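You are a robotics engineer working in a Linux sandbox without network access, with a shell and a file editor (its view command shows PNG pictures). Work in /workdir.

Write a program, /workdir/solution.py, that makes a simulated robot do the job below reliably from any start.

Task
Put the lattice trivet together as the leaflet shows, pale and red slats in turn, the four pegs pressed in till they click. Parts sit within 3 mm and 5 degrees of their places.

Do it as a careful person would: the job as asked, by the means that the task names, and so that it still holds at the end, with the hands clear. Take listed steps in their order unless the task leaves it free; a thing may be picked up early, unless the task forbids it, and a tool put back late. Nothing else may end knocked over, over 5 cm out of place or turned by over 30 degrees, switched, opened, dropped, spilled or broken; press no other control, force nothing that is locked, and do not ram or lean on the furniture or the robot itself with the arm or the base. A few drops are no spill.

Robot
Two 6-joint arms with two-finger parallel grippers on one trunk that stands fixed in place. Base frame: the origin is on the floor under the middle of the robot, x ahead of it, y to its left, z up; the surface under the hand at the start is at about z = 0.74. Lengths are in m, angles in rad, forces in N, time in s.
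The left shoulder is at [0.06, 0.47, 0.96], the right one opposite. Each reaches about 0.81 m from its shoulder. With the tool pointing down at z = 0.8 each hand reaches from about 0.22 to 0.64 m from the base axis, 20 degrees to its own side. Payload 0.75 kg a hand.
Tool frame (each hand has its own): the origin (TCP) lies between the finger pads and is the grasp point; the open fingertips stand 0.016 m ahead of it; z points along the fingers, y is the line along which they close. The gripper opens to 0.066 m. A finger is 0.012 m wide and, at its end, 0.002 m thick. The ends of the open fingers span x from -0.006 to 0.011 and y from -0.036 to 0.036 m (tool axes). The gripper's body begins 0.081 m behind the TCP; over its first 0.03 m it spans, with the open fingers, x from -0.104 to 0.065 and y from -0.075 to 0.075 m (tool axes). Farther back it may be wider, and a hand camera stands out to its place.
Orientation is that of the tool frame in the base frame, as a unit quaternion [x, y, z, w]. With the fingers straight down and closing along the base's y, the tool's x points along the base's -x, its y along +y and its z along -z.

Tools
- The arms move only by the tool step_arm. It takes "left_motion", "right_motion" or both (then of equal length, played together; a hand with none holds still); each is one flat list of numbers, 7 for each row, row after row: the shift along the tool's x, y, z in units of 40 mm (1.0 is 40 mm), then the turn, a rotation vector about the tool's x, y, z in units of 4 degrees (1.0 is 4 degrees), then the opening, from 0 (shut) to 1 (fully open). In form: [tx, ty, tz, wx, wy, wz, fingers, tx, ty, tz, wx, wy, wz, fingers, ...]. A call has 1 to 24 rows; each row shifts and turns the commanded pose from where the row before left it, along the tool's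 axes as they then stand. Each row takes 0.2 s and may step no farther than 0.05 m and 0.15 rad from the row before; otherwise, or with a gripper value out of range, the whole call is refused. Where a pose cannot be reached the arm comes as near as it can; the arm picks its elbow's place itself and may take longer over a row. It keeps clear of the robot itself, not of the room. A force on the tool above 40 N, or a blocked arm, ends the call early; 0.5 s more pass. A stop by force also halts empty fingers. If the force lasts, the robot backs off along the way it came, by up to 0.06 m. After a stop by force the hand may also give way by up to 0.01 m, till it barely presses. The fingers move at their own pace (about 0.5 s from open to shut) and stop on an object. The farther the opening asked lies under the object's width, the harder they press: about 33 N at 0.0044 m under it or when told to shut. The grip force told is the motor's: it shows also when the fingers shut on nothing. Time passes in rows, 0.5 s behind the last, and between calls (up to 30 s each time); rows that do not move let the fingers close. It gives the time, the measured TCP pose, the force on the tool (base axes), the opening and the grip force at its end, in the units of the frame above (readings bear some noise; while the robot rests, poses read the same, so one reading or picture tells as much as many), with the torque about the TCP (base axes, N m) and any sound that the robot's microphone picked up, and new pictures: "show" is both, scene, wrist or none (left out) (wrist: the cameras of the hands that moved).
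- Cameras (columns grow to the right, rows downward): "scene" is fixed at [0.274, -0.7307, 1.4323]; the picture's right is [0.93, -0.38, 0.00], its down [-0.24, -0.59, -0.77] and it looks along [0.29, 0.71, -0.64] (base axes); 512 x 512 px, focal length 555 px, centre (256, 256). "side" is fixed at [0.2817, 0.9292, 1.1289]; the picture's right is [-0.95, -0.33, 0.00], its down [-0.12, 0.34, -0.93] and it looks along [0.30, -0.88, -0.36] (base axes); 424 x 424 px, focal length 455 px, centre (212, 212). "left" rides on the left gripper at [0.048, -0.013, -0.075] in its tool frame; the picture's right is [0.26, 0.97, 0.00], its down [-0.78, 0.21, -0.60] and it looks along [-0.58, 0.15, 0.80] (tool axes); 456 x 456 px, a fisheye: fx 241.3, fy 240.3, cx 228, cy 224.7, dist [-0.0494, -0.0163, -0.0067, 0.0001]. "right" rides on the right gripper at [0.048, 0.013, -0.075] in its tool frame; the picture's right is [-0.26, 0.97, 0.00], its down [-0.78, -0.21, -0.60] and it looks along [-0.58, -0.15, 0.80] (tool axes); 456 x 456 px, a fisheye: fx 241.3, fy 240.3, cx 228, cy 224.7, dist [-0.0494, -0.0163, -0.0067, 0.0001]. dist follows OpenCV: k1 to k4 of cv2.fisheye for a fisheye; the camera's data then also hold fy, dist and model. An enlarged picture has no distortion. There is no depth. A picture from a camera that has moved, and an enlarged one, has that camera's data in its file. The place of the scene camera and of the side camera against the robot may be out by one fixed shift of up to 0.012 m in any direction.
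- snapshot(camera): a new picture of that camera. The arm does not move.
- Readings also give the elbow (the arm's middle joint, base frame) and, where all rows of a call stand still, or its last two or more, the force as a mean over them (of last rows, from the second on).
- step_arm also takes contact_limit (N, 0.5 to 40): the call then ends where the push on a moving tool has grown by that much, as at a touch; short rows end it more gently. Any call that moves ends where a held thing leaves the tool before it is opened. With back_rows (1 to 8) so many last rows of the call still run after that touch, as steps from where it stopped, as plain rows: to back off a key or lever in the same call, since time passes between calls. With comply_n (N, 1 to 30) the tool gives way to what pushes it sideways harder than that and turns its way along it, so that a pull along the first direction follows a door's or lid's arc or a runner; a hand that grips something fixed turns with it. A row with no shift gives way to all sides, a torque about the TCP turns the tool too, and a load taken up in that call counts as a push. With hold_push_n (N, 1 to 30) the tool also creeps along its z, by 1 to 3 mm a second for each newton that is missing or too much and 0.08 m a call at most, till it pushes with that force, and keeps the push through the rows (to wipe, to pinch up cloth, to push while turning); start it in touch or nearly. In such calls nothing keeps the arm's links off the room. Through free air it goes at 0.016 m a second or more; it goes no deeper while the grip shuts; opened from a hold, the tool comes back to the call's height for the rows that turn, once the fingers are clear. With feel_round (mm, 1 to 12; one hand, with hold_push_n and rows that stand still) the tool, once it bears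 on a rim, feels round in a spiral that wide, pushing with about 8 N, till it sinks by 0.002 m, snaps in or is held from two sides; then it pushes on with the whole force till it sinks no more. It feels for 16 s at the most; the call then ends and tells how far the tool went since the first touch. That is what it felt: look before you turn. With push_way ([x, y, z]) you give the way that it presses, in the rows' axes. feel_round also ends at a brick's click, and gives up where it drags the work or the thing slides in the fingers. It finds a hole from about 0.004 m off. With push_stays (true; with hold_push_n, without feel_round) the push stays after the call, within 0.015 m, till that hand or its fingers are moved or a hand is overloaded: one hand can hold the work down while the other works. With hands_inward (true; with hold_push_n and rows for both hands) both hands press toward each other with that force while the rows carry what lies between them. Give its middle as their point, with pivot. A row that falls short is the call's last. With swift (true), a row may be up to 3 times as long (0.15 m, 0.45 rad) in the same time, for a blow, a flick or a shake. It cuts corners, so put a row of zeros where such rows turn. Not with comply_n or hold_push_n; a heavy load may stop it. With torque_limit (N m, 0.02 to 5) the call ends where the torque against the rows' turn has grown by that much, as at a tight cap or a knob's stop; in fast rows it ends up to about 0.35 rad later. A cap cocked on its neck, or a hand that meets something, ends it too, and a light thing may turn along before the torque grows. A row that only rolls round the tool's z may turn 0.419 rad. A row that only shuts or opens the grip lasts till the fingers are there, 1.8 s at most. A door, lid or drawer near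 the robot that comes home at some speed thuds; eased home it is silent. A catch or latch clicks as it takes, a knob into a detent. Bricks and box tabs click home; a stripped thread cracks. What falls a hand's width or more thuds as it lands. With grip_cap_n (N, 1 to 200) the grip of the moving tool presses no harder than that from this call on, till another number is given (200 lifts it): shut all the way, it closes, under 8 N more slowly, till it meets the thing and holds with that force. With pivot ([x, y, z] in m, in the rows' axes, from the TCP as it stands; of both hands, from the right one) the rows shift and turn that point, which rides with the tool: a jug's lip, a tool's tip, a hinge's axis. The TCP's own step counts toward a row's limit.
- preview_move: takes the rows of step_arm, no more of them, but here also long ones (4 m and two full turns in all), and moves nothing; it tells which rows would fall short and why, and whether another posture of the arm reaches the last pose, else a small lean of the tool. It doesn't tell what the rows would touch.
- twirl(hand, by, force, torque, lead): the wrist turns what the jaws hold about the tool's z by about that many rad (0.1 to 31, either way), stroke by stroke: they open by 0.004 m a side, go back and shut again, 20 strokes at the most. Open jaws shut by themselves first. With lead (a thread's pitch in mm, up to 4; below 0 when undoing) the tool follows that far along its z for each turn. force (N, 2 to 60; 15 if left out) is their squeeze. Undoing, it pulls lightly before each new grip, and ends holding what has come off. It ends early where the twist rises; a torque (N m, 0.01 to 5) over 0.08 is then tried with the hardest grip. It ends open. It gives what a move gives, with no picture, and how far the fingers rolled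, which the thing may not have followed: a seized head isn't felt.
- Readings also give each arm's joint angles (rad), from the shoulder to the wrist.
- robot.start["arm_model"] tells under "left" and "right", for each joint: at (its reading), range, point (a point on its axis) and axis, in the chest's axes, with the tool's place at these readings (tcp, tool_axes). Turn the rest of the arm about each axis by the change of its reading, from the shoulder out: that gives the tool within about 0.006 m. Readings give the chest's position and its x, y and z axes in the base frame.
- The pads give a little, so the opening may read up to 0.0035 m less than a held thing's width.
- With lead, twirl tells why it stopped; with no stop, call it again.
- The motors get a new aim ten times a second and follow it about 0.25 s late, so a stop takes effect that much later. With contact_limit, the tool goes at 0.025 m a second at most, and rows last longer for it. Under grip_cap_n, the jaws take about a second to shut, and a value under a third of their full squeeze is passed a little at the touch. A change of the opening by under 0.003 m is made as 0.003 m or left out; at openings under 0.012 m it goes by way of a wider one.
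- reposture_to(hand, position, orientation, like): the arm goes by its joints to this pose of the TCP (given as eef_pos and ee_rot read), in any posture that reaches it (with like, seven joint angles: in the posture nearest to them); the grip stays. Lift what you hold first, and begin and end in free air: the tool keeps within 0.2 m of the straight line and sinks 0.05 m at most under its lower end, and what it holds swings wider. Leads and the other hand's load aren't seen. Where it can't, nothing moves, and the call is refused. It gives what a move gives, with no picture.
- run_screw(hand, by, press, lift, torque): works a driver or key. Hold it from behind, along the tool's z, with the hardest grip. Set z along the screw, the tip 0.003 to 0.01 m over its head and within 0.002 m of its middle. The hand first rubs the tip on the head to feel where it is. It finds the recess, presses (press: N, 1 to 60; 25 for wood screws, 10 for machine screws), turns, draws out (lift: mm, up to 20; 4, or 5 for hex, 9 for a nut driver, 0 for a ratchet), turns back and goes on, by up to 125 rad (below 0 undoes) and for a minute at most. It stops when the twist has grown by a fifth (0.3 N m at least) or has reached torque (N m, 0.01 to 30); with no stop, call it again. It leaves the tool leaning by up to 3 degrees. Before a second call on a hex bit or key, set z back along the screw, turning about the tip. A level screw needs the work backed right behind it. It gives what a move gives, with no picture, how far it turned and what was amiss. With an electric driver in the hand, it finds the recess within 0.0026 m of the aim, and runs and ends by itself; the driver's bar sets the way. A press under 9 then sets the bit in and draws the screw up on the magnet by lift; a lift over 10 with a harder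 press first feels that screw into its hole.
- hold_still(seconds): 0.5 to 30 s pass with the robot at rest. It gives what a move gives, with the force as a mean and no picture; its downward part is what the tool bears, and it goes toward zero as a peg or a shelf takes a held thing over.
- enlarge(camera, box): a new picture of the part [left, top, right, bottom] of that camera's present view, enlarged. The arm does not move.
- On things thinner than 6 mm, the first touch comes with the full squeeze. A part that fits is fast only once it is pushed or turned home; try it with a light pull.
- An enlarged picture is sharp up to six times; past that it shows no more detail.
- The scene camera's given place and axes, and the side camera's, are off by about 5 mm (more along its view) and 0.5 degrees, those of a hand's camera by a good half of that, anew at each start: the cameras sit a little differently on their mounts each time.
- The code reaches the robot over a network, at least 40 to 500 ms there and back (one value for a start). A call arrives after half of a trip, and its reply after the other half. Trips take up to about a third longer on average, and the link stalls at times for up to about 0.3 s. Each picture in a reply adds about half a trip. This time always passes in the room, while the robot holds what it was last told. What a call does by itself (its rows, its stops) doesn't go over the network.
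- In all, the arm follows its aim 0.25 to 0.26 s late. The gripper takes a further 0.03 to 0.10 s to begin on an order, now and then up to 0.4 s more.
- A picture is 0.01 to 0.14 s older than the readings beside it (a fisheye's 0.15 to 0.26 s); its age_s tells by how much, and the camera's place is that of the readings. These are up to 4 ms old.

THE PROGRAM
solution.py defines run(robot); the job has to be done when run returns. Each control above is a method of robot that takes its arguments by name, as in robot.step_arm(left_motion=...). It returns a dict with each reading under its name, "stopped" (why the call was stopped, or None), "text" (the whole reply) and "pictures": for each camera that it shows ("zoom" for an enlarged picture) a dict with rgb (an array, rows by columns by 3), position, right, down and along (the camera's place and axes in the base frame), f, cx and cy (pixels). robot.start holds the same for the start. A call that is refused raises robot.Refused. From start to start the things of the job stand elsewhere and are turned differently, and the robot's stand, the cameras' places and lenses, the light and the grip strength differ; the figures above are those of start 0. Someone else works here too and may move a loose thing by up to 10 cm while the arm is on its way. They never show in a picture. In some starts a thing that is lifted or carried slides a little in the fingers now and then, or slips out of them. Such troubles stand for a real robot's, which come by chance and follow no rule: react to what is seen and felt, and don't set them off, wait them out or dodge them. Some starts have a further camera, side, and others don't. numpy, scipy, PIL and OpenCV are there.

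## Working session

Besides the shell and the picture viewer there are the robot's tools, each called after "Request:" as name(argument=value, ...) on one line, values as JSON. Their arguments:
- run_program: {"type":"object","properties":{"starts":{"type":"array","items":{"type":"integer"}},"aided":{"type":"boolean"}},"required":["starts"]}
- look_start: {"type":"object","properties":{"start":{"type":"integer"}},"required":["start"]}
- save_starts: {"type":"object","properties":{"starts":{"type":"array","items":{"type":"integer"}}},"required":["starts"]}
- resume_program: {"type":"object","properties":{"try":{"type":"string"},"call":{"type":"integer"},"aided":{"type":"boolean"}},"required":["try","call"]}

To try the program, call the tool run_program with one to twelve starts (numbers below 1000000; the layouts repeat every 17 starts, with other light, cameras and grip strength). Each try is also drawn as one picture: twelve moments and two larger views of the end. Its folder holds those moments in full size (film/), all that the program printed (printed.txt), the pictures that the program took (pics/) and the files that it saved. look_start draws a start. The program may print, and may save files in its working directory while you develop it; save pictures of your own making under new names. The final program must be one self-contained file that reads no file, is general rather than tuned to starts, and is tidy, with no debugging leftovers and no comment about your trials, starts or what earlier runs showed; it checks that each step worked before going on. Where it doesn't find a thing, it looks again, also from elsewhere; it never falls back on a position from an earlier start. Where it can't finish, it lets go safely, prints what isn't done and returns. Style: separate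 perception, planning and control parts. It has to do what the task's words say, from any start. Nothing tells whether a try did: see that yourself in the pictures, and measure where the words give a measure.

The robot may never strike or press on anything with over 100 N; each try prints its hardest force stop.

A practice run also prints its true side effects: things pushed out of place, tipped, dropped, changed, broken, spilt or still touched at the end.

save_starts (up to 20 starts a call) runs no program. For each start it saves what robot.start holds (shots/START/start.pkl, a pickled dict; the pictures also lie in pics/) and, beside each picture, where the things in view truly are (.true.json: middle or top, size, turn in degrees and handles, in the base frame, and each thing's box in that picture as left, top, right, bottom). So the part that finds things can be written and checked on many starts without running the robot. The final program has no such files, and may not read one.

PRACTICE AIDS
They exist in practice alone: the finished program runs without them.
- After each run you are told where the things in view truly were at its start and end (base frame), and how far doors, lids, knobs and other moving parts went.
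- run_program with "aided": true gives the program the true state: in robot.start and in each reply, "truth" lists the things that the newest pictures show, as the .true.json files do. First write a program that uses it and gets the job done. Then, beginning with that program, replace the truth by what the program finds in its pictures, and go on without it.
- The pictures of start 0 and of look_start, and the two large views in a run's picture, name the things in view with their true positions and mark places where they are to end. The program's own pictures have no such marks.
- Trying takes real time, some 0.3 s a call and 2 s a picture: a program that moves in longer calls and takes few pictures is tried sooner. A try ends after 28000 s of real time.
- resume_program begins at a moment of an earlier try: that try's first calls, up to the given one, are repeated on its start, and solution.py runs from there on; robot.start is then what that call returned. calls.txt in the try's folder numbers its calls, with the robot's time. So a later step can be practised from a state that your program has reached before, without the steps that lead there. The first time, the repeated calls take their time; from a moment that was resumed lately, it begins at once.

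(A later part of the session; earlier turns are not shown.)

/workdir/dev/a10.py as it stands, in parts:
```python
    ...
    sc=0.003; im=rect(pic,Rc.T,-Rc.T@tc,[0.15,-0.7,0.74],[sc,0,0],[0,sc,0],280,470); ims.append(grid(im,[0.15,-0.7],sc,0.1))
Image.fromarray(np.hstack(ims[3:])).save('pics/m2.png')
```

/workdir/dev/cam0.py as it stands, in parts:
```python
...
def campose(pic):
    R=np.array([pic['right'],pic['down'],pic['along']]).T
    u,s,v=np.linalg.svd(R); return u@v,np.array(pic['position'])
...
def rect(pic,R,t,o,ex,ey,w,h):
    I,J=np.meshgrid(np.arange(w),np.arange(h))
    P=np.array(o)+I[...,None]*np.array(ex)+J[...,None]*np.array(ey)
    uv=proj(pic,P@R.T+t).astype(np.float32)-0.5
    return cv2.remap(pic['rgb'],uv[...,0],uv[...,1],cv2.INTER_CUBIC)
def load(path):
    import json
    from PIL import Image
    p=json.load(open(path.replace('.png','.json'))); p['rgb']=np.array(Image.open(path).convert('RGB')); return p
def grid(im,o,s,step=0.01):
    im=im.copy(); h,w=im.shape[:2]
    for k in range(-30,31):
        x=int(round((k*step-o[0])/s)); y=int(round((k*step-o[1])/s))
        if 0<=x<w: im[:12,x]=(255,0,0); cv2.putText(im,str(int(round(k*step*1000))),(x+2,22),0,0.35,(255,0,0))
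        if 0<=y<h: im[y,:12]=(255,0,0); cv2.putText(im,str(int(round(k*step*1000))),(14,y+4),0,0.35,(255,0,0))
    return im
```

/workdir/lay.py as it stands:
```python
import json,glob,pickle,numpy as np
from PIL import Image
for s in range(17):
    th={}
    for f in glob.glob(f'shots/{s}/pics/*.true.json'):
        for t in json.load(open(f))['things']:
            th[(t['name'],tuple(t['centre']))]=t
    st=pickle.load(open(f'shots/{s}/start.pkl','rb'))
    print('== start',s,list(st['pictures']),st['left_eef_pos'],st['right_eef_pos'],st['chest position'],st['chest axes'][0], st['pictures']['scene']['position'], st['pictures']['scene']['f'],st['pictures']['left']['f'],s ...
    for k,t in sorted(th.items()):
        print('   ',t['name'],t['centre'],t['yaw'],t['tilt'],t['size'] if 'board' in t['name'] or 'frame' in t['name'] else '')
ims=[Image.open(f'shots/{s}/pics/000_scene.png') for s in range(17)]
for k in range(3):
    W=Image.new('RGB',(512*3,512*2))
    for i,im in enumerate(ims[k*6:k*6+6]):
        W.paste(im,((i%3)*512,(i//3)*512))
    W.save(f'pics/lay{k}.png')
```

View /workdir/start0/pics/000_scene.png

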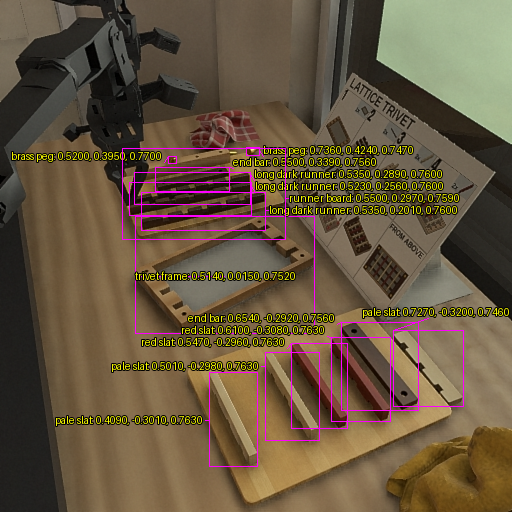

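```bash
cd /workdir; python3 lay.py | head -150
```

```text
== start 0 ['scene', 'right', 'left', 'side'] [0.4165, 0.2888, 0.978] [0.3491, -0.0598, 1.0215] [-0.0, -0.0, 0.9599] [1.0, 0.0004, 0.0] [ 0.274  -0.7307  1.4323] 554.7 241.3 241.3
    brass peg [0.396, 0.437, 0.747] 60.0 79 
    brass peg [0.52, 0.395, 0.77] 90.0 0 
    brass peg [0.676, 0.434, 0.747] 0.0 78 
    brass peg [0.736, 0.424, 0.747] 30.0 78 
    end bar [0.55, 0.339, 0.756] -90.0 0 
    end bar [0.654, -0.292, 0.756] 2.0 0 
    long dark runner [0.523, 0.256, 0.76] 177.0 0 
    long dark runner [0.535, 0.201, 0.76] 0.0 0 
    long dark runner [0.535, 0.289, 0.76] 0.0 0 
    pale slat [0.409, -0.301, 0.763] -88.0 0 
    pale slat [0.501, -0.298, 0.763] -88.0 0 
    pale slat [0.727, -0.32, 0.746] -90.0 90 
    red slat [0.547, -0.296, 0.763] -88.0 0 
    red slat [0.61, -0.308, 0.763] 91.0 0 
    runner board [0.55, 0.297, 0.759] -90.0 0 [0.24, 0.33, 0.038]
    trivet frame [0.514, 0.015, 0.752] -166.0 0 [0.29, 0.17, 0.025]
== start 1 ['scene', 'right', 'left', 'side'] [0.3001, 0.1891, 1.0815] [0.3434, -0.0864, 1.032] [-0.0, -0.0001, 0.96] [1.0, 0.0, 0.0] [0.1422 0.7838 1.404 ] 643.0 241.3 241.3
    brass peg [0.414, 0.38, 0.757] -107.0 79 
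    brass peg [0.52, 0.395, 0.77] 90.0 0 
    brass peg [0.555, 0.448, 0.747] 121.0 79 
    brass peg [0.697, 0.379, 0.757] -141.0 79 
    end bar [0.55, 0.339, 0.756] -90.0 0 
    end bar [0.655, -0.323, 0.756] -30.0 0 
    long dark runner [0.535, 0.201, 0.76] 0.0 0 
    long dark runner [0.535, 0.245, 0.76] 0.0 0 
    long dark runner [0.535, 0.289, 0.76] 0.0 0 
    pale slat [0.4, -0.278, 0.763] -95.0 0 
    pale slat [0.446, -0.282, 0.763] -95.0 0 
    pale slat [0.486, -0.351, 0.763] -80.0 0 
    red slat [0.537, -0.29, 0.763] -95.0 0 
    red slat [0.583, -0.295, 0.763] -95.0 0 
    slat board [0.534, -0.29, 0.745] -95.0 0 [0.24, 0.33, 0.01]
    trivet frame [0.539, -0.002, 0.752] 15.0 0 [0.29, 0.17, 0.025]
== start 2 ['scene', 'right', 'left', 'side'] [0.3685, 0.3107, 1.0841] [0.3532, -0.0196, 0.9534] [-0.0001, 0.0002, 0.9599] [1.0, 0.0004, 0.0] [0.1337 1.1539 1.5819] 703.4 241.3 241.3
    brass peg [0.434, 0.369, 0.757] -114.0 79 
    brass peg [0.52, 0.445, 0.77] 90.0 0 
    brass peg [0.683, 0.447, 0.757] -80.0 79 
    brass peg [0.763, 0.467, 0.747] -172.0 79 
    end bar [0.619, 0.392, 0.756] -97.0 0 
    end bar [0.7, -0.281, 0.756] 126.0 7 
    long dark runner [0.48, 0.239, 0.76] -173.0 0 
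    long dark runner [0.535, 0.339, 0.76] 0.0 0 
    long dark runner [0.557, 0.305, 0.76] 1.0 0 
    pale slat [0.381, -0.26, 0.763] -103.0 0 
    pale slat [0.444, -0.232, 0.763] -89.0 0 
    pale slat [0.49, -0.219, 0.763] 106.0 0 
    red slat [0.536, -0.23, 0.763] -89.0 0 
    red slat [0.576, -0.188, 0.763] 90.0 0 
    slat board [0.533, -0.23, 0.745] -89.0 0 [0.24, 0.33, 0.01]
    trivet frame [0.502, 0.071, 0.752] 13.0 0 [0.29, 0.17, 0.025]
== start 3 ['scene', 'right', 'left', 'side'] [0.3414, 0.2424, 1.0602] [0.3504, -0.0501, 1.0067] [-0.0001, 0.0, 0.9599] [1.0, 0.0004, 0.0] [-0.0391 -0.802   2.2535] 703.4 241.3 241.3
    brass peg [0.376, 0.376, 0.753] 168.0 103 
    brass peg [0.517, 0.392, 0.77] 88.0 0 
    brass peg [0.641, 0.422, 0.752] 96.0 100 
    brass peg [0.736, 0.39, 0.747] 32.0 79 
    end bar [0.545, 0.335, 0.756] -92.0 0 
    end bar [0.704, -0.33, 0.756] 84.0 0 
    long dark runner [0.417, 0.2, 0.76] 174.0 0 
    long dark runner [0.527, 0.242, 0.76] -2.0 0 
    long dark runner [0.528, 0.286, 0.76] -2.0 0 
    pale slat [0.376, -0.302, 0.761] -68.0 15 
    pale slat [0.507, -0.297, 0.763] -90.0 0 
    pale slat [0.577, -0.396, 0.763] -4.0 0 
    red slat [0.403, -0.159, 0.746] 179.0 90 
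    red slat [0.694, -0.263, 0.763] 14.0 0 
    runner board [0.543, 0.293, 0.759] -92.0 0 [0.24, 0.33, 0.038]
    trivet frame [0.556, 0.058, 0.752] -177.0 0 [0.29, 0.17, 0.025]
== start 4 ['scene', 'right', 'left', 'side'] [0.4159, 0.2769, 1.0385] [0.3979, -0.1264, 0.9548] [-0.0, -0.0001, 0.9601] [1.0, 0.0004, 0.0] [0.0201 0.698  1.9849] 700.7 241.3 241.3
    brass peg [0.377, 0.396, 0.752] -173.0 99 
    brass peg [0.455, 0.195, 0.757] 79.0 79 
    brass peg [0.545, 0.439, 0.747] -26.0 78 
    brass peg [0.576, 0.468, 0.747] 172.0 78 
    end bar [0.55, 0.339, 0.756] -90.0 0 
    end bar [0.719, -0.327, 0.756] -131.0 8 
    long dark runner [0.535, 0.245, 0.76] 0.0 0 
    long dark runner [0.535, 0.289, 0.76] 0.0 0 
    long dark runner [0.694, 0.285, 0.76] -91.0 0 
    pale slat [0.415, -0.297, 0.763] -90.0 0 
    pale slat [0.461, -0.297, 0.763] -90.0 0 
    pale slat [0.506, -0.228, 0.763] -93.0 0 
    red slat [0.553, -0.297, 0.763] -90.0 0 
    red slat [0.585, -0.27, 0.763] 92.0 0 
    slat board [0.55, -0.297, 0.745] -90.0 0 [0.24, 0.33, 0.01]
    trivet frame [0.449, 0.009, 0.752] 147.0 0 [0.29, 0.17, 0.025]
== start 5 ['scene', 'right', 'left', 'side'] [0.3058, 0.1792, 1.0644] [0.2835, -0.0618, 1.0449] [0.0001, 0.0001, 0.96] [1.0, 0.0, 0.0] [0.0054 0.7754 1.8574] 698.0 241.3 241.3
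    brass peg [0.359, 0.291, 0.747] 166.0 78 
    brass peg [0.52, 0.345, 0.77] 90.0 0 
    brass peg [0.546, 0.42, 0.747] -60.0 78 
    brass peg [0.681, 0.382, 0.748] 166.0 82 
    end bar [0.55, 0.289, 0.756] -90.0 0 
    end bar [0.722, -0.342, 0.755] 65.0 6 
    long dark runner [0.535, 0.151, 0.76] 0.0 0 
    long dark runner [0.535, 0.195, 0.76] 0.0 0 
    long dark runner [0.601, 0.241, 0.76] -173.0 0 
    pale slat [0.406, -0.234, 0.763] 5.0 0 
    pale slat [0.415, -0.347, 0.763] -90.0 0 
    pale slat [0.461, -0.347, 0.763] -90.0 0 
    red slat [0.553, -0.347, 0.763] -90.0 0 
    red slat [0.603, -0.324, 0.763] 77.0 0 
    runner board [0.55, 0.247, 0.759] -90.0 0 [0.24, 0.33, 0.038]
    trivet frame [0.523, -0.034, 0.752] 168.0 0 [0.29, 0.17, 0.025]
== start 6 ['scene', 'right', 'left', 'side'] [0.387, 0.2886, 1.0013] [0.2845, -0.0569, 1.0761] [-0.0001, -0.0001, 0.96] [1.0, 0.0, 0.0] [0.1292 0.6285 1.564 ] 501.3 241.3 241.3
    brass peg [0.34, 0.254, 0.747] 55.0 78 
    brass peg [0.52, 0.395, 0.77] 90.0 0 
    brass peg [0.583, 0.368, 0.757] -130.0 79 
    brass peg [0.696, 0.411, 0.757] -108.0 79 
    end bar [0.55, 0.339, 0.756] -90.0 0 
    end bar [0.718, -0.346, 0.755] -27.0 11 
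    long dark runner [0.484, 0.158, 0.746] 1.0 90 
    long dark runner [0.535, 0.245, 0.76] 0.0 0 
    long dark runner [0.535, 0.289, 0.76] 0.0 0 
    pale slat [0.415, -0.297, 0.763] -90.0 0 
    pale slat [0.461, -0.297, 0.763] -90.0 0 
    pale slat [0.507, -0.297, 0.763] -90.0 0 
    red slat [0.553, -0.297, 0.763] -90.0 0 
    red slat [0.614, -0.262, 0.763] -98.0 0 
    runner board [0.55, 0.297, 0.759] -90.0 0 [0.24, 0.33, 0.038]
    trivet frame [0.507, -0.011, 0.752] 23.0 0 [0.29, 0.17, 0.025]
== start 7 ['scene', 'right', 'left', 'side'] [0.3709, 0.1937, 1.0074] [0.3771, -0.1811, 1.0161] [-0.0001, 0.0001, 0.96] [1.0, 0.0004, 0.0] [ 0.8482 -0.8708  1.8785] 686.2 241.3 241.3
    brass peg [0.484, 0.35, 0.747] 84.0 78 
    brass peg [0.552, 0.353, 0.747] 43.0 78 
    brass peg [0.577, 0.058, 0.747] -108.0 79 
    brass peg [0.745, 0.308, 0.747] -41.0 79 
    end bar [0.55, 0.239, 0.756] -90.0 0 
    end bar [0.701, -0.356, 0.755] -92.0 6 
    long dark runner [0.407, 0.072, 0.759] -166.0 14 
    long dark runner [0.535, 0.145, 0.76] 0.0 0 
    long dark runner [0.535, 0.189, 0.76] 0.0 0 
    pale slat [0.378, -0.28, 0.763] -172.0 0 
    pale slat [0.487, -0.392, 0.763] -88.0 0 
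    pale slat [0.677, -0.439, 0.763] -24.0 0 
    red slat [0.533, -0.391, 0.763] -88.0 0 
    red slat [0.573, -0.254, 0.746] 0.0 90 
    runner board [0.55, 0.197, 0.759] -90.0 0 [0.24, 0.33, 0.038]
    trivet frame [0.494, -0.085, 0.752] 7.0 0 [0.29, 0.17, 0.025]
== start 8 ['scene', 'right', 'left', 'side'] [0.3465, 0.2757, 1.0578] [0.2879, -0.0346, 1.0472] [0.0001, -0.0001, 0.9601] [1.0, 0.0, 0.0] [ 0.1846 -0.4309  1.7097] 508.4 241.3 241.3
    brass peg [0.414, 0.453, 0.757] 103.0 78 
    brass peg [0.667, 0.389, 0.757] -95.0 79 
    brass peg [0.672, 0.493, 0.747] -134.0 79 
    brass peg [0.706, 0.446, 0.757] -5.0 78 
    end bar [0.55, 0.389, 0.756] -90.0 0 
    end bar [0.689, -0.298, 0.756] 24.0 0 
    long dark runner [0.535, 0.251, 0.76] 0.0 0 
    long dark runner [0.535, 0.339, 0.76] 0.0 0 
    long dark runner [0.611, 0.3, 0.76] 175.0 0 
    pale slat [0.415, -0.247, 0.763] -90.0 0 
    pale slat [0.461, -0.247, 0.763] -90.0 0 
    pale slat [0.507, -0.247, 0.763] -90.0 0 
    red slat [0.419, -0.15, 0.763] -178.0 0 
```

```bash
cd /workdir; cat > dev/b1.py <<'E'
import sys; sys.path.insert(0,'dev')
from cam0 import *
import pickle,json
from PIL import Image
d=pickle.load(open('runs/008_start0/log.pkl','rb'))
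T=json.load(open('shots/0/pics/000_scene.true.json'))
print(json.dumps(T)[:1800])
ims=[cv2.resize(d[k][0]['rgb'],(500,500),interpolation=cv2.INTER_CUBIC) for k in('slat','bar','peg','runner','runend','peg2')]
Image.fromarray(np.vstack([np.hstack(ims[:3]),np.hstack(ims[3:])])).save('pics/m.png')
E
python3 dev/b1.py
```

```text
{"time_s": 0.0, "things": [{"name": "trivet frame", "centre": [0.514, 0.015, 0.752], "size": [0.29, 0.17, 0.025], "yaw": -166.0, "tilt": 0, "foot_top_z": [0.74, 0.765], "box": [135, 216, 314, 333]}, {"name": "long dark runner", "centre": [0.535, 0.201, 0.76], "size": [0.272, 0.012, 0.02], "yaw": 0.0, "tilt": 0, "foot_top_z": [0.75, 0.77], "box": [141, 192, 265, 230]}, {"name": "long dark runner", "centre": [0.523, 0.256, 0.76], "size": [0.272, 0.012, 0.02], "yaw": 177.0, "tilt": 0, "foot_top_z": [0.75, 0.77], "box": [129, 182, 251, 215]}, {"name": "long dark runner", "centre": [0.535, 0.289, 0.76], "size": [0.272, 0.012, 0.02], "yaw": 0.0, "tilt": 0, "foot_top_z": [0.75, 0.77], "box": [134, 172, 250, 204]}, {"name": "pale slat", "centre": [0.409, -0.301, 0.763], "size": [0.146, 0.012, 0.026], "yaw": -88.0, "tilt": 0, "foot_top_z": [0.75, 0.776], "box": [209, 372, 257, 466]}, {"name": "red slat", "centre": [0.547, -0.296, 0.763], "size": [0.146, 0.012, 0.026], "yaw": -88.0, "tilt": 0, "foot_top_z": [0.75, 0.776], "box": [291, 343, 347, 428]}, {"name": "pale slat", "centre": [0.727, -0.32, 0.746], "size": [0.146, 0.012, 0.026], "yaw": -90.0, "tilt": 90, "foot_top_z": [0.74, 0.752], "box": [393, 330, 463, 406]}, {"name": "red slat", "centre": [0.61, -0.308, 0.763], "size": [0.146, 0.012, 0.026], "yaw": 91.0, "tilt": 0, "foot_top_z": [0.75, 0.776], "box": [331, 337, 390, 421]}, {"name": "pale slat", "centre": [0.501, -0.298, 0.763], "size": [0.146, 0.012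, 0.026], "yaw": -88.0, "tilt": 0, "foot_top_z": [0.75, 0.776], "box": [265, 352, 319, 440]}, {"name": "end bar", "centre": [0.55, 0.339, 0.756], "size": [0.028, 0.17, 0.012], "yaw": -90.0, "tilt": 0, "foot_top_z": [0.75, 0.762], "box": [155, 167, 229, 191]}, {"name": "end bar", "centre": [0.654, -0.292, 0.756], "size": [0.0
```

View /workdir/pics/m.png

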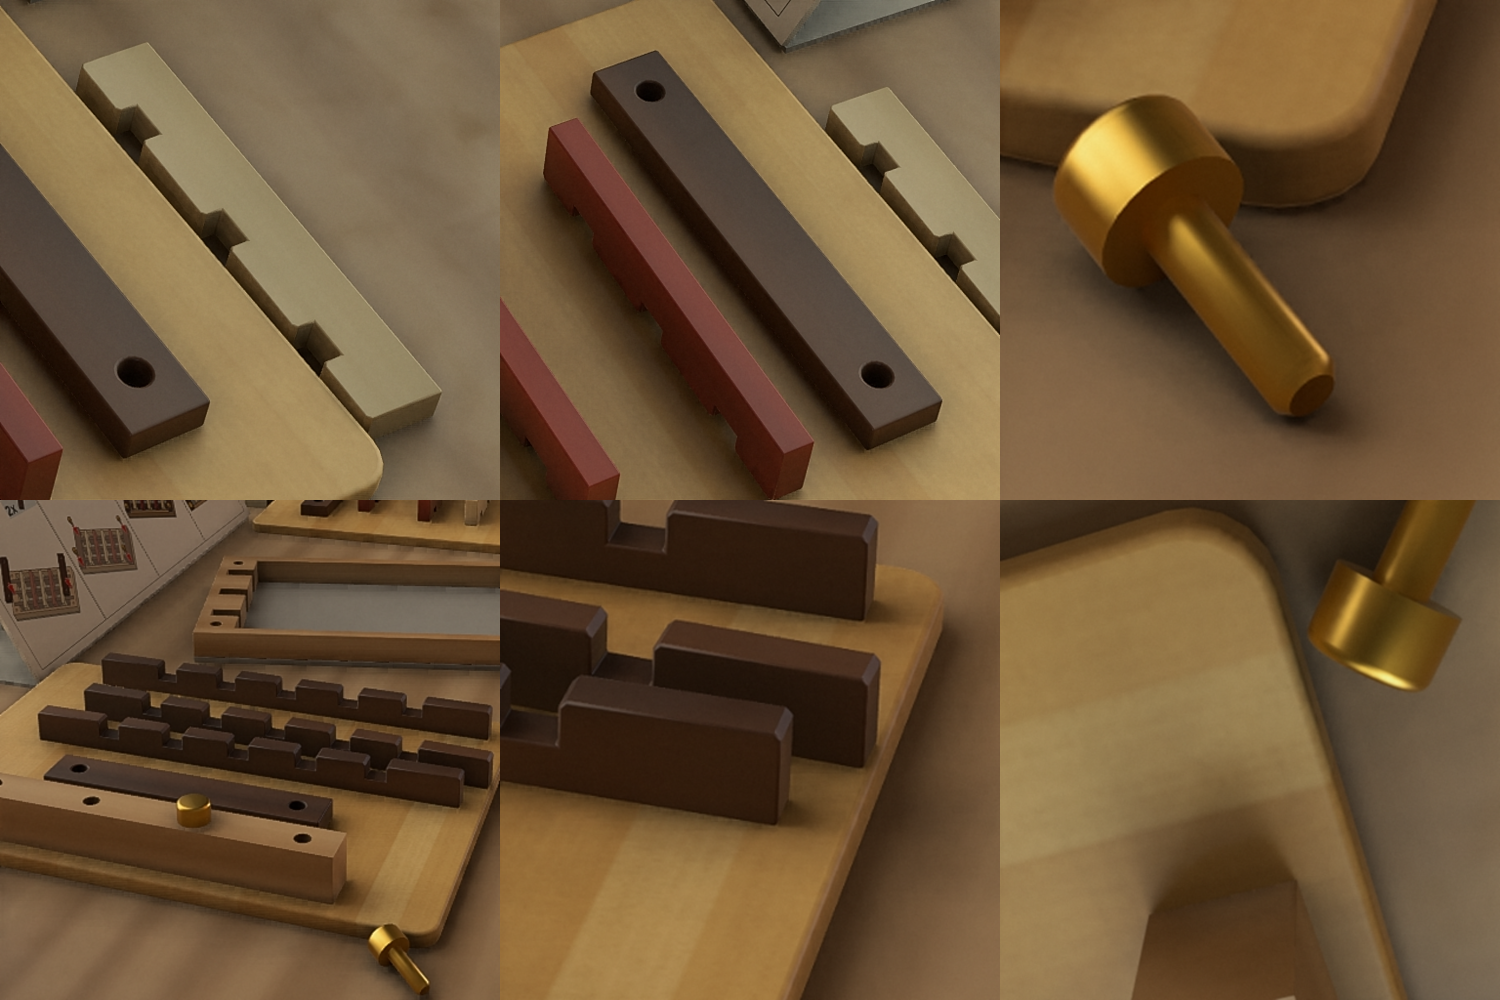

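```bash
cd /workdir; python3 lay.py | tail -n +151 | grep -v "board" | sed 's/long dark //; s/brass //; s/^ *//; s/0\.//g; s/\.0 / /; s/, /,/g' | cut -c1-40 | tr '\n' ';' | sed 's/==/\n==/g'
```

```text
red slat [599,-247,763] -90 0 ;trivet frame [5,051,752] 73 0 [29,17,025;
== start 9 ['scene','right','left','side;peg [443,445,747] 62 78 ;peg [57,395,77] 90 0 ;peg [637,442,747] -146 78 ;peg [773,397,752] -45 99 ;end bar [6,339,756] -90 0 ;end bar [763,-334,755] 112 7 ;runner [585,201,76] 0 0 ;runner [585,245,76] 0 0 ;runner [585,289,76] 0 0 ;pale slat [5,-321,763] 78 0 ;pale slat [524,-183,763] -8 0 ;pale slat [552,-293,763] -92 0 ;red slat [598,-295,763] -92 0 ;red slat [641,-315,763] 77 0 ;trivet frame [548,012,752] 166 0 [29,17,;
== start 10 ['scene','right','left','sid;peg [47,471,747] 84 78 ;peg [526,365,757] -116 79 ;peg [553,474,747] -134 78 ;peg [665,446,747] -47 79 ;end bar [541,34,756] -94 0 ;end bar [708,-309,756] -59 0 ;runner [517,203,76] -4 0 ;runner [523,291,76] -4 0 ;runner [552,239,76] -2 0 ;pale slat [392,-247,763] -114 0 ;pale slat [487,-33,763] -93 0 ;pale slat [552,-187,763] -170 0 ;red slat [547,-318,763] -102 0 ;red slat [595,-298,763] -90 0 ;trivet frame [503,001,752] 17 0 [29,17,0;
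== start 11 ['scene','right','left','sid;peg [414,306,757] -23 79 ;peg [543,12,752] -80 101 ;peg [579,427,747] -64 78 ;peg [707,404,747] -81 78 ;end bar [533,294,756] 89 0 ;end bar [674,-401,756] 161 0 ;runner [535,151,76] 0 0 ;runner [535,195,76] 0 0 ;runner [535,239,76] 0 0 ;pale slat [353,-325,746] 83 90 ;pale slat [452,-345,763] -93 0 ;pale slat [503,-317,763] -107 0 ;red slat [544,-35,763] -93 0 ;red slat [59,-352,763] -93 0 ;trivet frame [49,-058,752] -173 0 [29,17;
== start 12 ['scene','right','left','sid;peg [362,348,747] 158 79 ;peg [549,395,747] -30 78 ;peg [657,386,747] -93 78 ;peg [701,307,757] -113 79 ;end bar [55,289,756] -90 0 ;end bar [635,-265,756] -173 0 ;runner [535,151,76] 0 0 ;runner [535,195,76] 0 0 ;runner [535,239,76] 0 0 ;pale slat [406,-364,763] -87 0 ;pale slat [452,-361,763] -87 0 ;pale slat [498,-359,763] -87 0 ;red slat [544,-357,763] -87 0 ;red slat [59,-354,763] -87 0 ;trivet frame [458,-063,752] -88 0 [29,17;
== start 13 ['scene','right','left','sid;peg [394,393,757] 145 76 ;peg [528,425,747] -174 78 ;peg [589,456,747] 82 78 ;peg [675,393,757] -64 79 ;end bar [55,339,756] -90 0 ;end bar [719,-363,755] -71 6 ;runner [535,245,76] 0 0 ;runner [535,289,76] 0 0 ;runner [568,183,76] 174 0 ;pale slat [381,-28,762] 137 7 ;pale slat [458,-31,763] -90 0 ;pale slat [504,-31,763] -90 0 ;red slat [55,-278,763] 102 0 ;red slat [596,-31,763] -90 0 ;trivet frame [539,-047,752] -11 0 [29,17;
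== start 14 ['scene','right','left','sid;peg [411,305,757] -50 79 ;peg [52,345,77] 90 0 ;peg [556,414,747] -20 78 ;peg [643,38,747] -158 78 ;end bar [55,289,756] -90 0 ;end bar [708,-369,755] -151 10 ;runner [535,151,76] 0 0 ;runner [535,195,76] 0 0 ;runner [535,239,76] 0 0 ;pale slat [401,-331,763] -89 0 ;pale slat [447,-331,763] -89 0 ;pale slat [496,-41,763] -74 0 ;red slat [539,-33,763] -89 0 ;red slat [616,-379,763] 84 0 ;trivet frame [494,-069,752] 4 0 [29,17,0;
== start 15 ['scene','right','left','sid;peg [406,341,747] -7 78 ;peg [57,395,77] 90 0 ;peg [681,436,748] -158 85 ;peg [731,387,757] 45 79 ;end bar [6,339,756] -90 0 ;end bar [761,-336,756] 132 0 ;runner [585,201,76] 0 0 ;runner [585,245,76] 0 0 ;runner [585,289,76] 0 0 ;pale slat [398,-336,753] -81 180 ;pale slat [515,-323,763] 87 0 ;pale slat [557,-297,763] -90 0 ;red slat [618,-359,763] 93 0 ;red slat [649,-297,763] -90 0 ;trivet frame [565,-011,752] 156 0 [29,17;
== start 16 ['scene','right','left','sid;peg [369,318,751] -180 62 ;peg [551,446,747] 35 78 ;peg [681,439,758] 87 180 ;peg [69,331,757] 169 79 ;end bar [55,339,756] -90 0 ;end bar [701,-317,756] 48 0 ;runner [44,15,746] 174 90 ;runner [535,245,76] 0 0 ;runner [535,289,76] 0 0 ;pale slat [415,-297,763] -90 0 ;pale slat [461,-297,763] -90 0 ;pale slat [517,-37,763] -94 0 ;red slat [553,-297,763] -90 0 ;red slat [599,-297,763] -90 0 ;trivet frame [528,-031,752] -167 0 [29,1;
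```

```bash
cd /workdir; cat > dev/b2.py <<'E'
import sys; sys.path.insert(0,'dev')
from cam0 import *
import pickle,json
from PIL import Image
d=pickle.load(open('runs/008_start0/log.pkl','rb'))
def hom(img,src,w,h,S=10,m=4):
    dst=np.float32([[0,0],[w,0],[w,h],[0,h]])*S+m*S
    Hm=cv2.getPerspectiveTransform(np.float32(src)-.5,dst-.5)
    im=cv2.warpPerspective(img,Hm,(int((w+2*m)*S),int((h+2*m)*S)),flags=cv2.INTER_CUBIC)
    im=(255*(im/255.)**0.7).astype(np.uint8)
    for k in range(-80,81,1):
        x=int((k+w/2+m)*S)
        if 0<=x<im.shape[1]:
            im[:(20 if k%10==0 else 12 if k%5==0 else 6),x]=(255,0,0)
            if k%10==0: cv2.putText(im,str(k),(x+2,30),0,0.4,(255,0,0))
    for k in range(0,int(h)+1): im[int((k+m)*S),:(20 if k%10==0 else 12 if k%5==0 else 6)]=(255,0,0)
    return im
s=512/500
a=hom(d['slat'][0]['rgb'],np.array([[149,42],[441,390],[375,419],[83,63]])*s,146,26)
b=hom(d['bar'][0]['rgb'],np.array([[158,50],[442,402],[375,428],[92,71]])*s,170,28,S=154*10/178)
Image.fromarray(np.vstack([a,b[:,:a.shape[1]] if b.shape[1]>=a.shape[1] else np.pad(b,((0,0),(0,a.shape[1]-b.shape[1]),(0,0)))])).save('pics/m.png')
# runner side
p=d['runner'][0]; Rc,tc=campose(p)
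im=rect(p,Rc.T,-Rc.T@tc,(0.535-0.15,0.295,0.785),(0.0002,0,0),(0,0,-0.0002),1500,250)
p=d['runend'][0]; Rc,tc=campose(p)
im2=rect(p,Rc.T,-Rc.T@tc,(0.535-0.15,0.295,0.785),(0.0001,0,0),(0,0,-0.0001),1500,500)
im=np.vstack([im,im2]); im=(255*(im/255.)**0.55).astype(np.uint8)
Image.fromarray(im).save('pics/m2.png')
E
python3 dev/b2.py
```

```text
(no output)
```

View /workdir/pics/m.png

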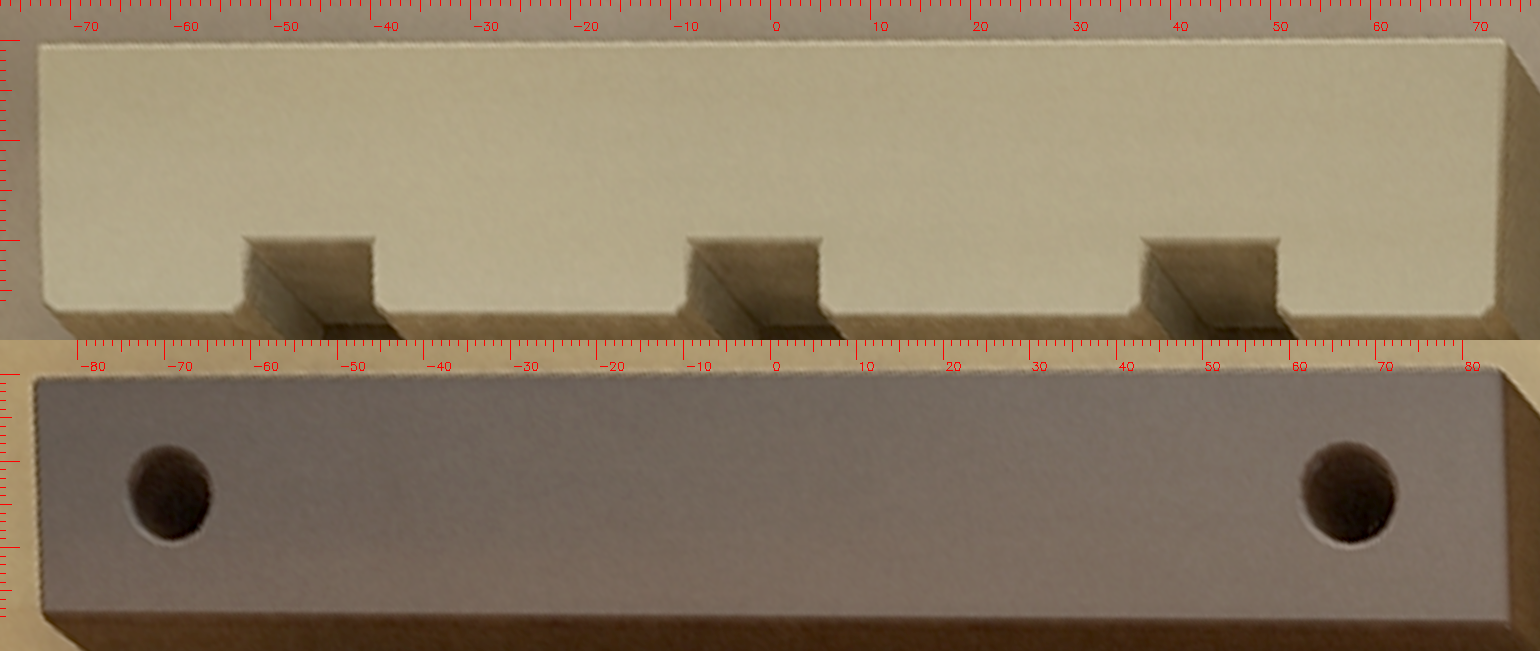

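View /workdir/pics/m2.png

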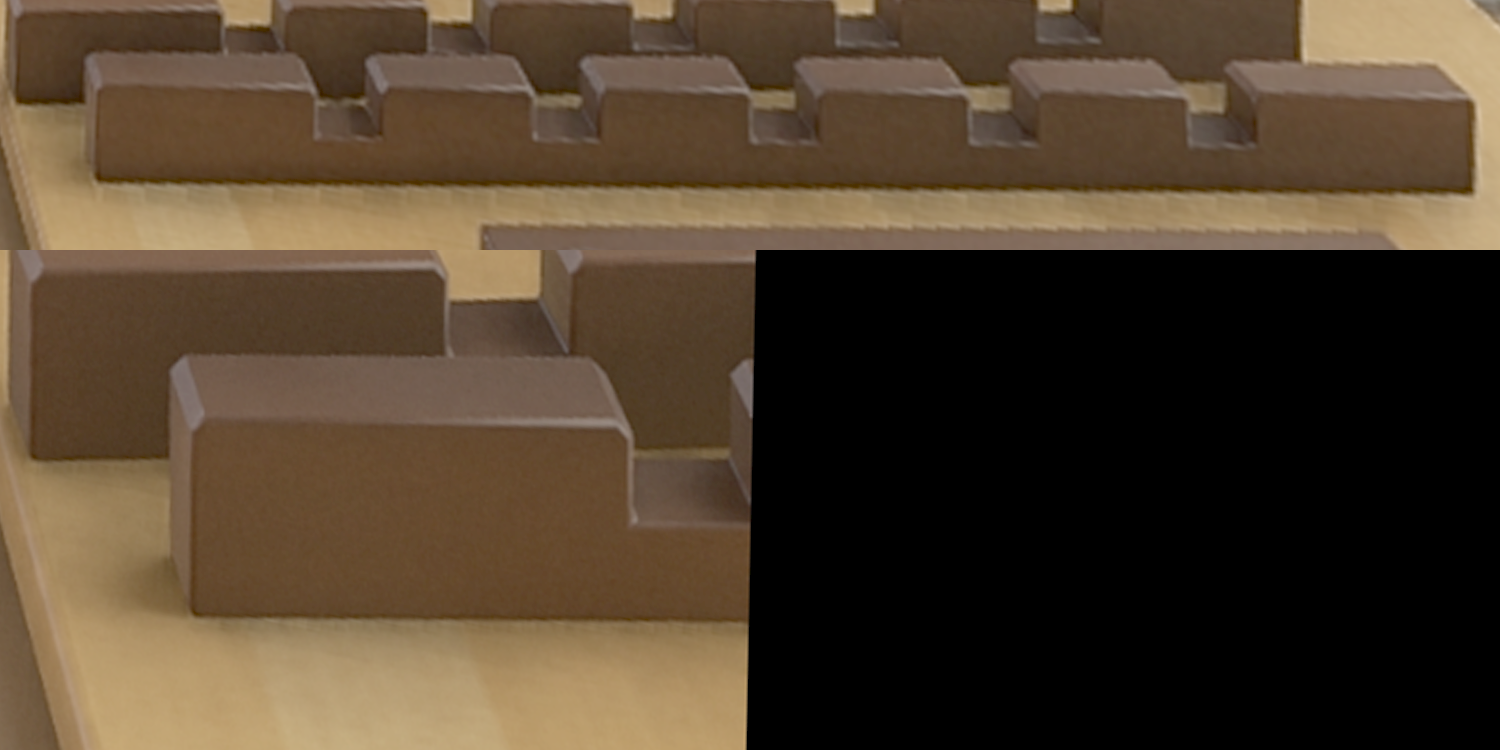

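```bash
cd /workdir; cat dev/mont.py; python3 dev/mont.py pics/m.png 3 shots/3/pics/000_left.png shots/3/pics/000_right.png shots/7/pics/000_right.png shots/9/pics/000_left.png shots/15/pics/000_right.png shots/16/pics/000_left.png; python3 -c "
import cv2,pickle; print(cv2.__version__)
s=pickle.load(open('shots/3/start.pkl','rb')); print({k:v for k,v in s['pictures']['left'].items() if k!='rgb'}); print(s['left_eef_pos'],s['left_ee_rot'])"
```

```text
import sys
from PIL import Image
out=sys.argv[1]; nc=int(sys.argv[2]); fs=sys.argv[3:]
ims=[Image.open(f).convert('RGB') for f in fs]
w=max(i.width for i in ims); h=max(i.height for i in ims)
W=Image.new('RGB',(w*nc,h*((len(ims)+nc-1)//nc)))
for i,im in enumerate(ims): W.paste(im,((i%nc)*w,(i//nc)*h))
W.save(out)
4.12.0
{'position': array([0.2937, 0.229 , 1.1349]), 'right': array([-0.2553,  0.9668,  0.0119]), 'down': array([0.7813, 0.1991, 0.5915]), 'along': array([ 0.5695,  0.1602, -0.8062]), 'f': 241.3, 'cx': 228.0, 'cy': 224.7, 'fy': 240.3, 'dist': array([-0.0494, -0.0163, -0.0067,  0.0001]), 'model': 'fisheye', 'age_s': 0.237}
[0.3414, 0.2424, 1.0602] [-0.001, 1.0, 0.004, -0.004]
```

View /workdir/pics/m.png

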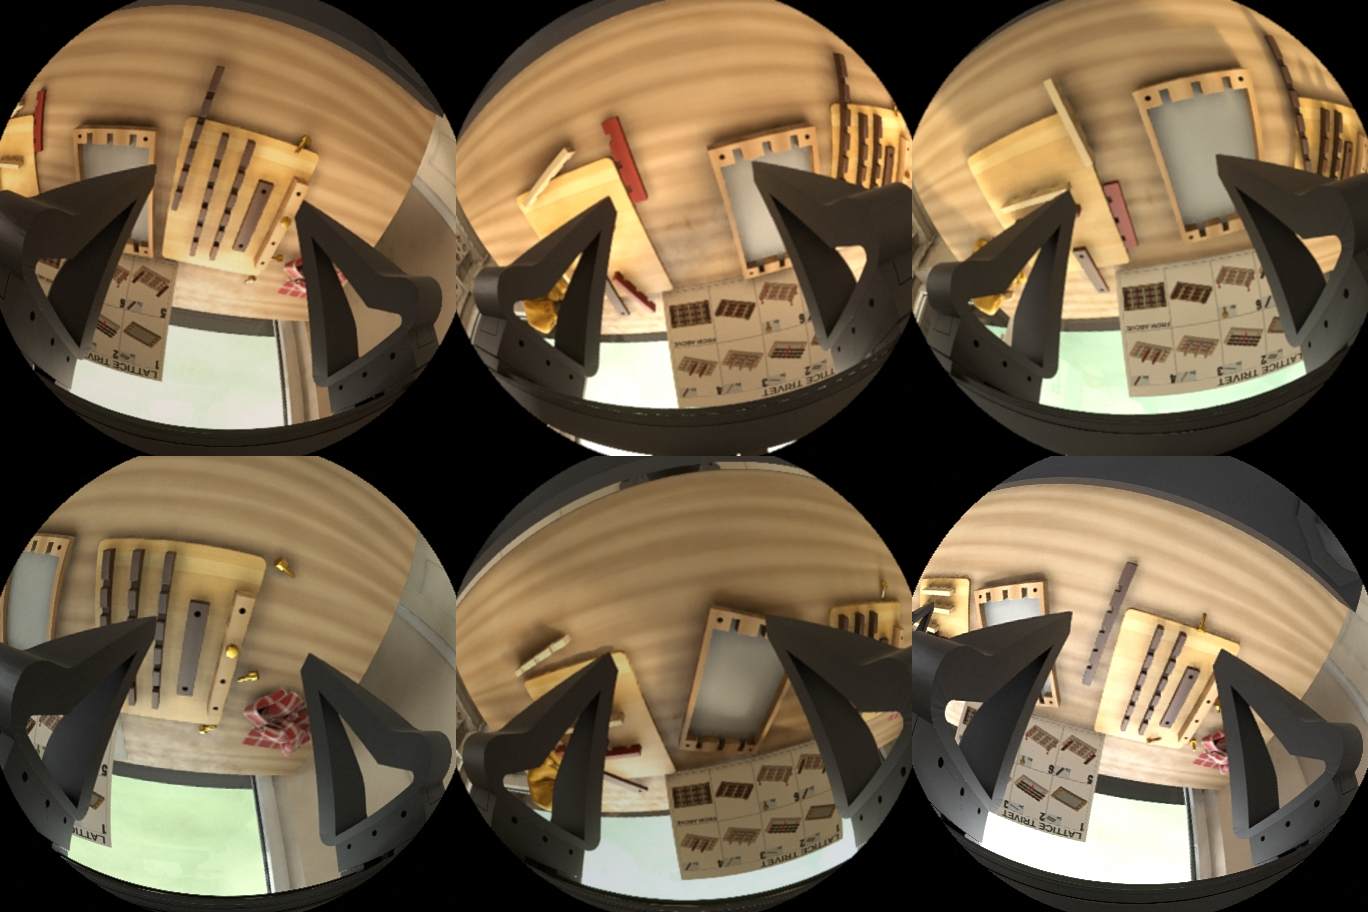

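```bash
cd /workdir; cat > dev/b3.py <<'E'
import sys; sys.path.insert(0,'dev')
from cam0 import *
import pickle,json
from PIL import Image
d=pickle.load(open('runs/008_start0/log.pkl','rb'))
ims=[]
for nm,ax in(('y_shut',0),('x_shut',1),('x_open',1)):
    p,r=d[nm]; Rc,tc=campose(p); Rt=Rot.from_quat(r['left_ee_rot']).as_matrix(); pt=np.array(r['left_eef_pos'])
    print(nm,Rt.T@(tc-pt))
    s=0.0004; o=pt+Rt[:,ax]*-0.13+Rt[:,2]*-0.22
    im=rect(p,Rc.T,-Rc.T@tc,o,Rt[:,ax]*s,Rt[:,2]*s,600,650); im=(255*(im/255.)**0.5).astype(np.uint8)
    ims.append(grid(im,(-0.13,-0.22),s,0.02))
Image.fromarray(np.hstack(ims)).save('pics/m.png')
log=[x for x in pickle.load(open('runs/004_start0/log.pkl','rb')) if x['tag']=='fingers']
print([(x['side'],x['r'][x['side']+'_finger_gap']) for x in log])
ims=[(255*(x['pic']['rgb']/255.)**0.6).astype(np.uint8) for x in log]
Image.fromarray(np.vstack([np.hstack([ims[i] for i in(1,2,4)]),np.hstack([ims[i] for i in(6,7,9)])])).save('pics/m2.png')
E
python3 dev/b3.py
```

```text
y_shut [ 0.00504228  0.58712276 -0.22013318]
x_shut [ 0.58617279 -0.00083688 -0.21840151]
x_open [ 0.58617279 -0.00083688 -0.21840151]
[('left', 0.0), ('left', 0.0119), ('left', 0.0261), ('left', 0.0461), ('left', 0.0661)]Traceback (most recent call last):
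  File "/workdir/dev/b3.py", line 17, in <module>
    Image.fromarray(np.vstack([np.hstack([ims[i] for i in(1,2,4)]),np.hstack([ims[i] for i in(6,7,9)])])).save('pics/m2.png')
                                                                              ~~~^^^
IndexError: list index out of range
```

```bash
cd /workdir; sed -i 's/^Image.fromarray(np.vstack.*$/Image.fromarray(np.hstack([cv2.resize(ims[i],None,fx=1.3,fy=1.3) for i in(1,2,4)])).save("pics\/m2.png")/' dev/b3.py; python3 dev/b3.py
```

```text
y_shut [ 0.00504228  0.58712276 -0.22013318]
x_shut [ 0.58617279 -0.00083688 -0.21840151]
x_open [ 0.58617279 -0.00083688 -0.21840151]
[('left', 0.0), ('left', 0.0119), ('left', 0.0261), ('left', 0.0461), ('left', 0.0661)]
```

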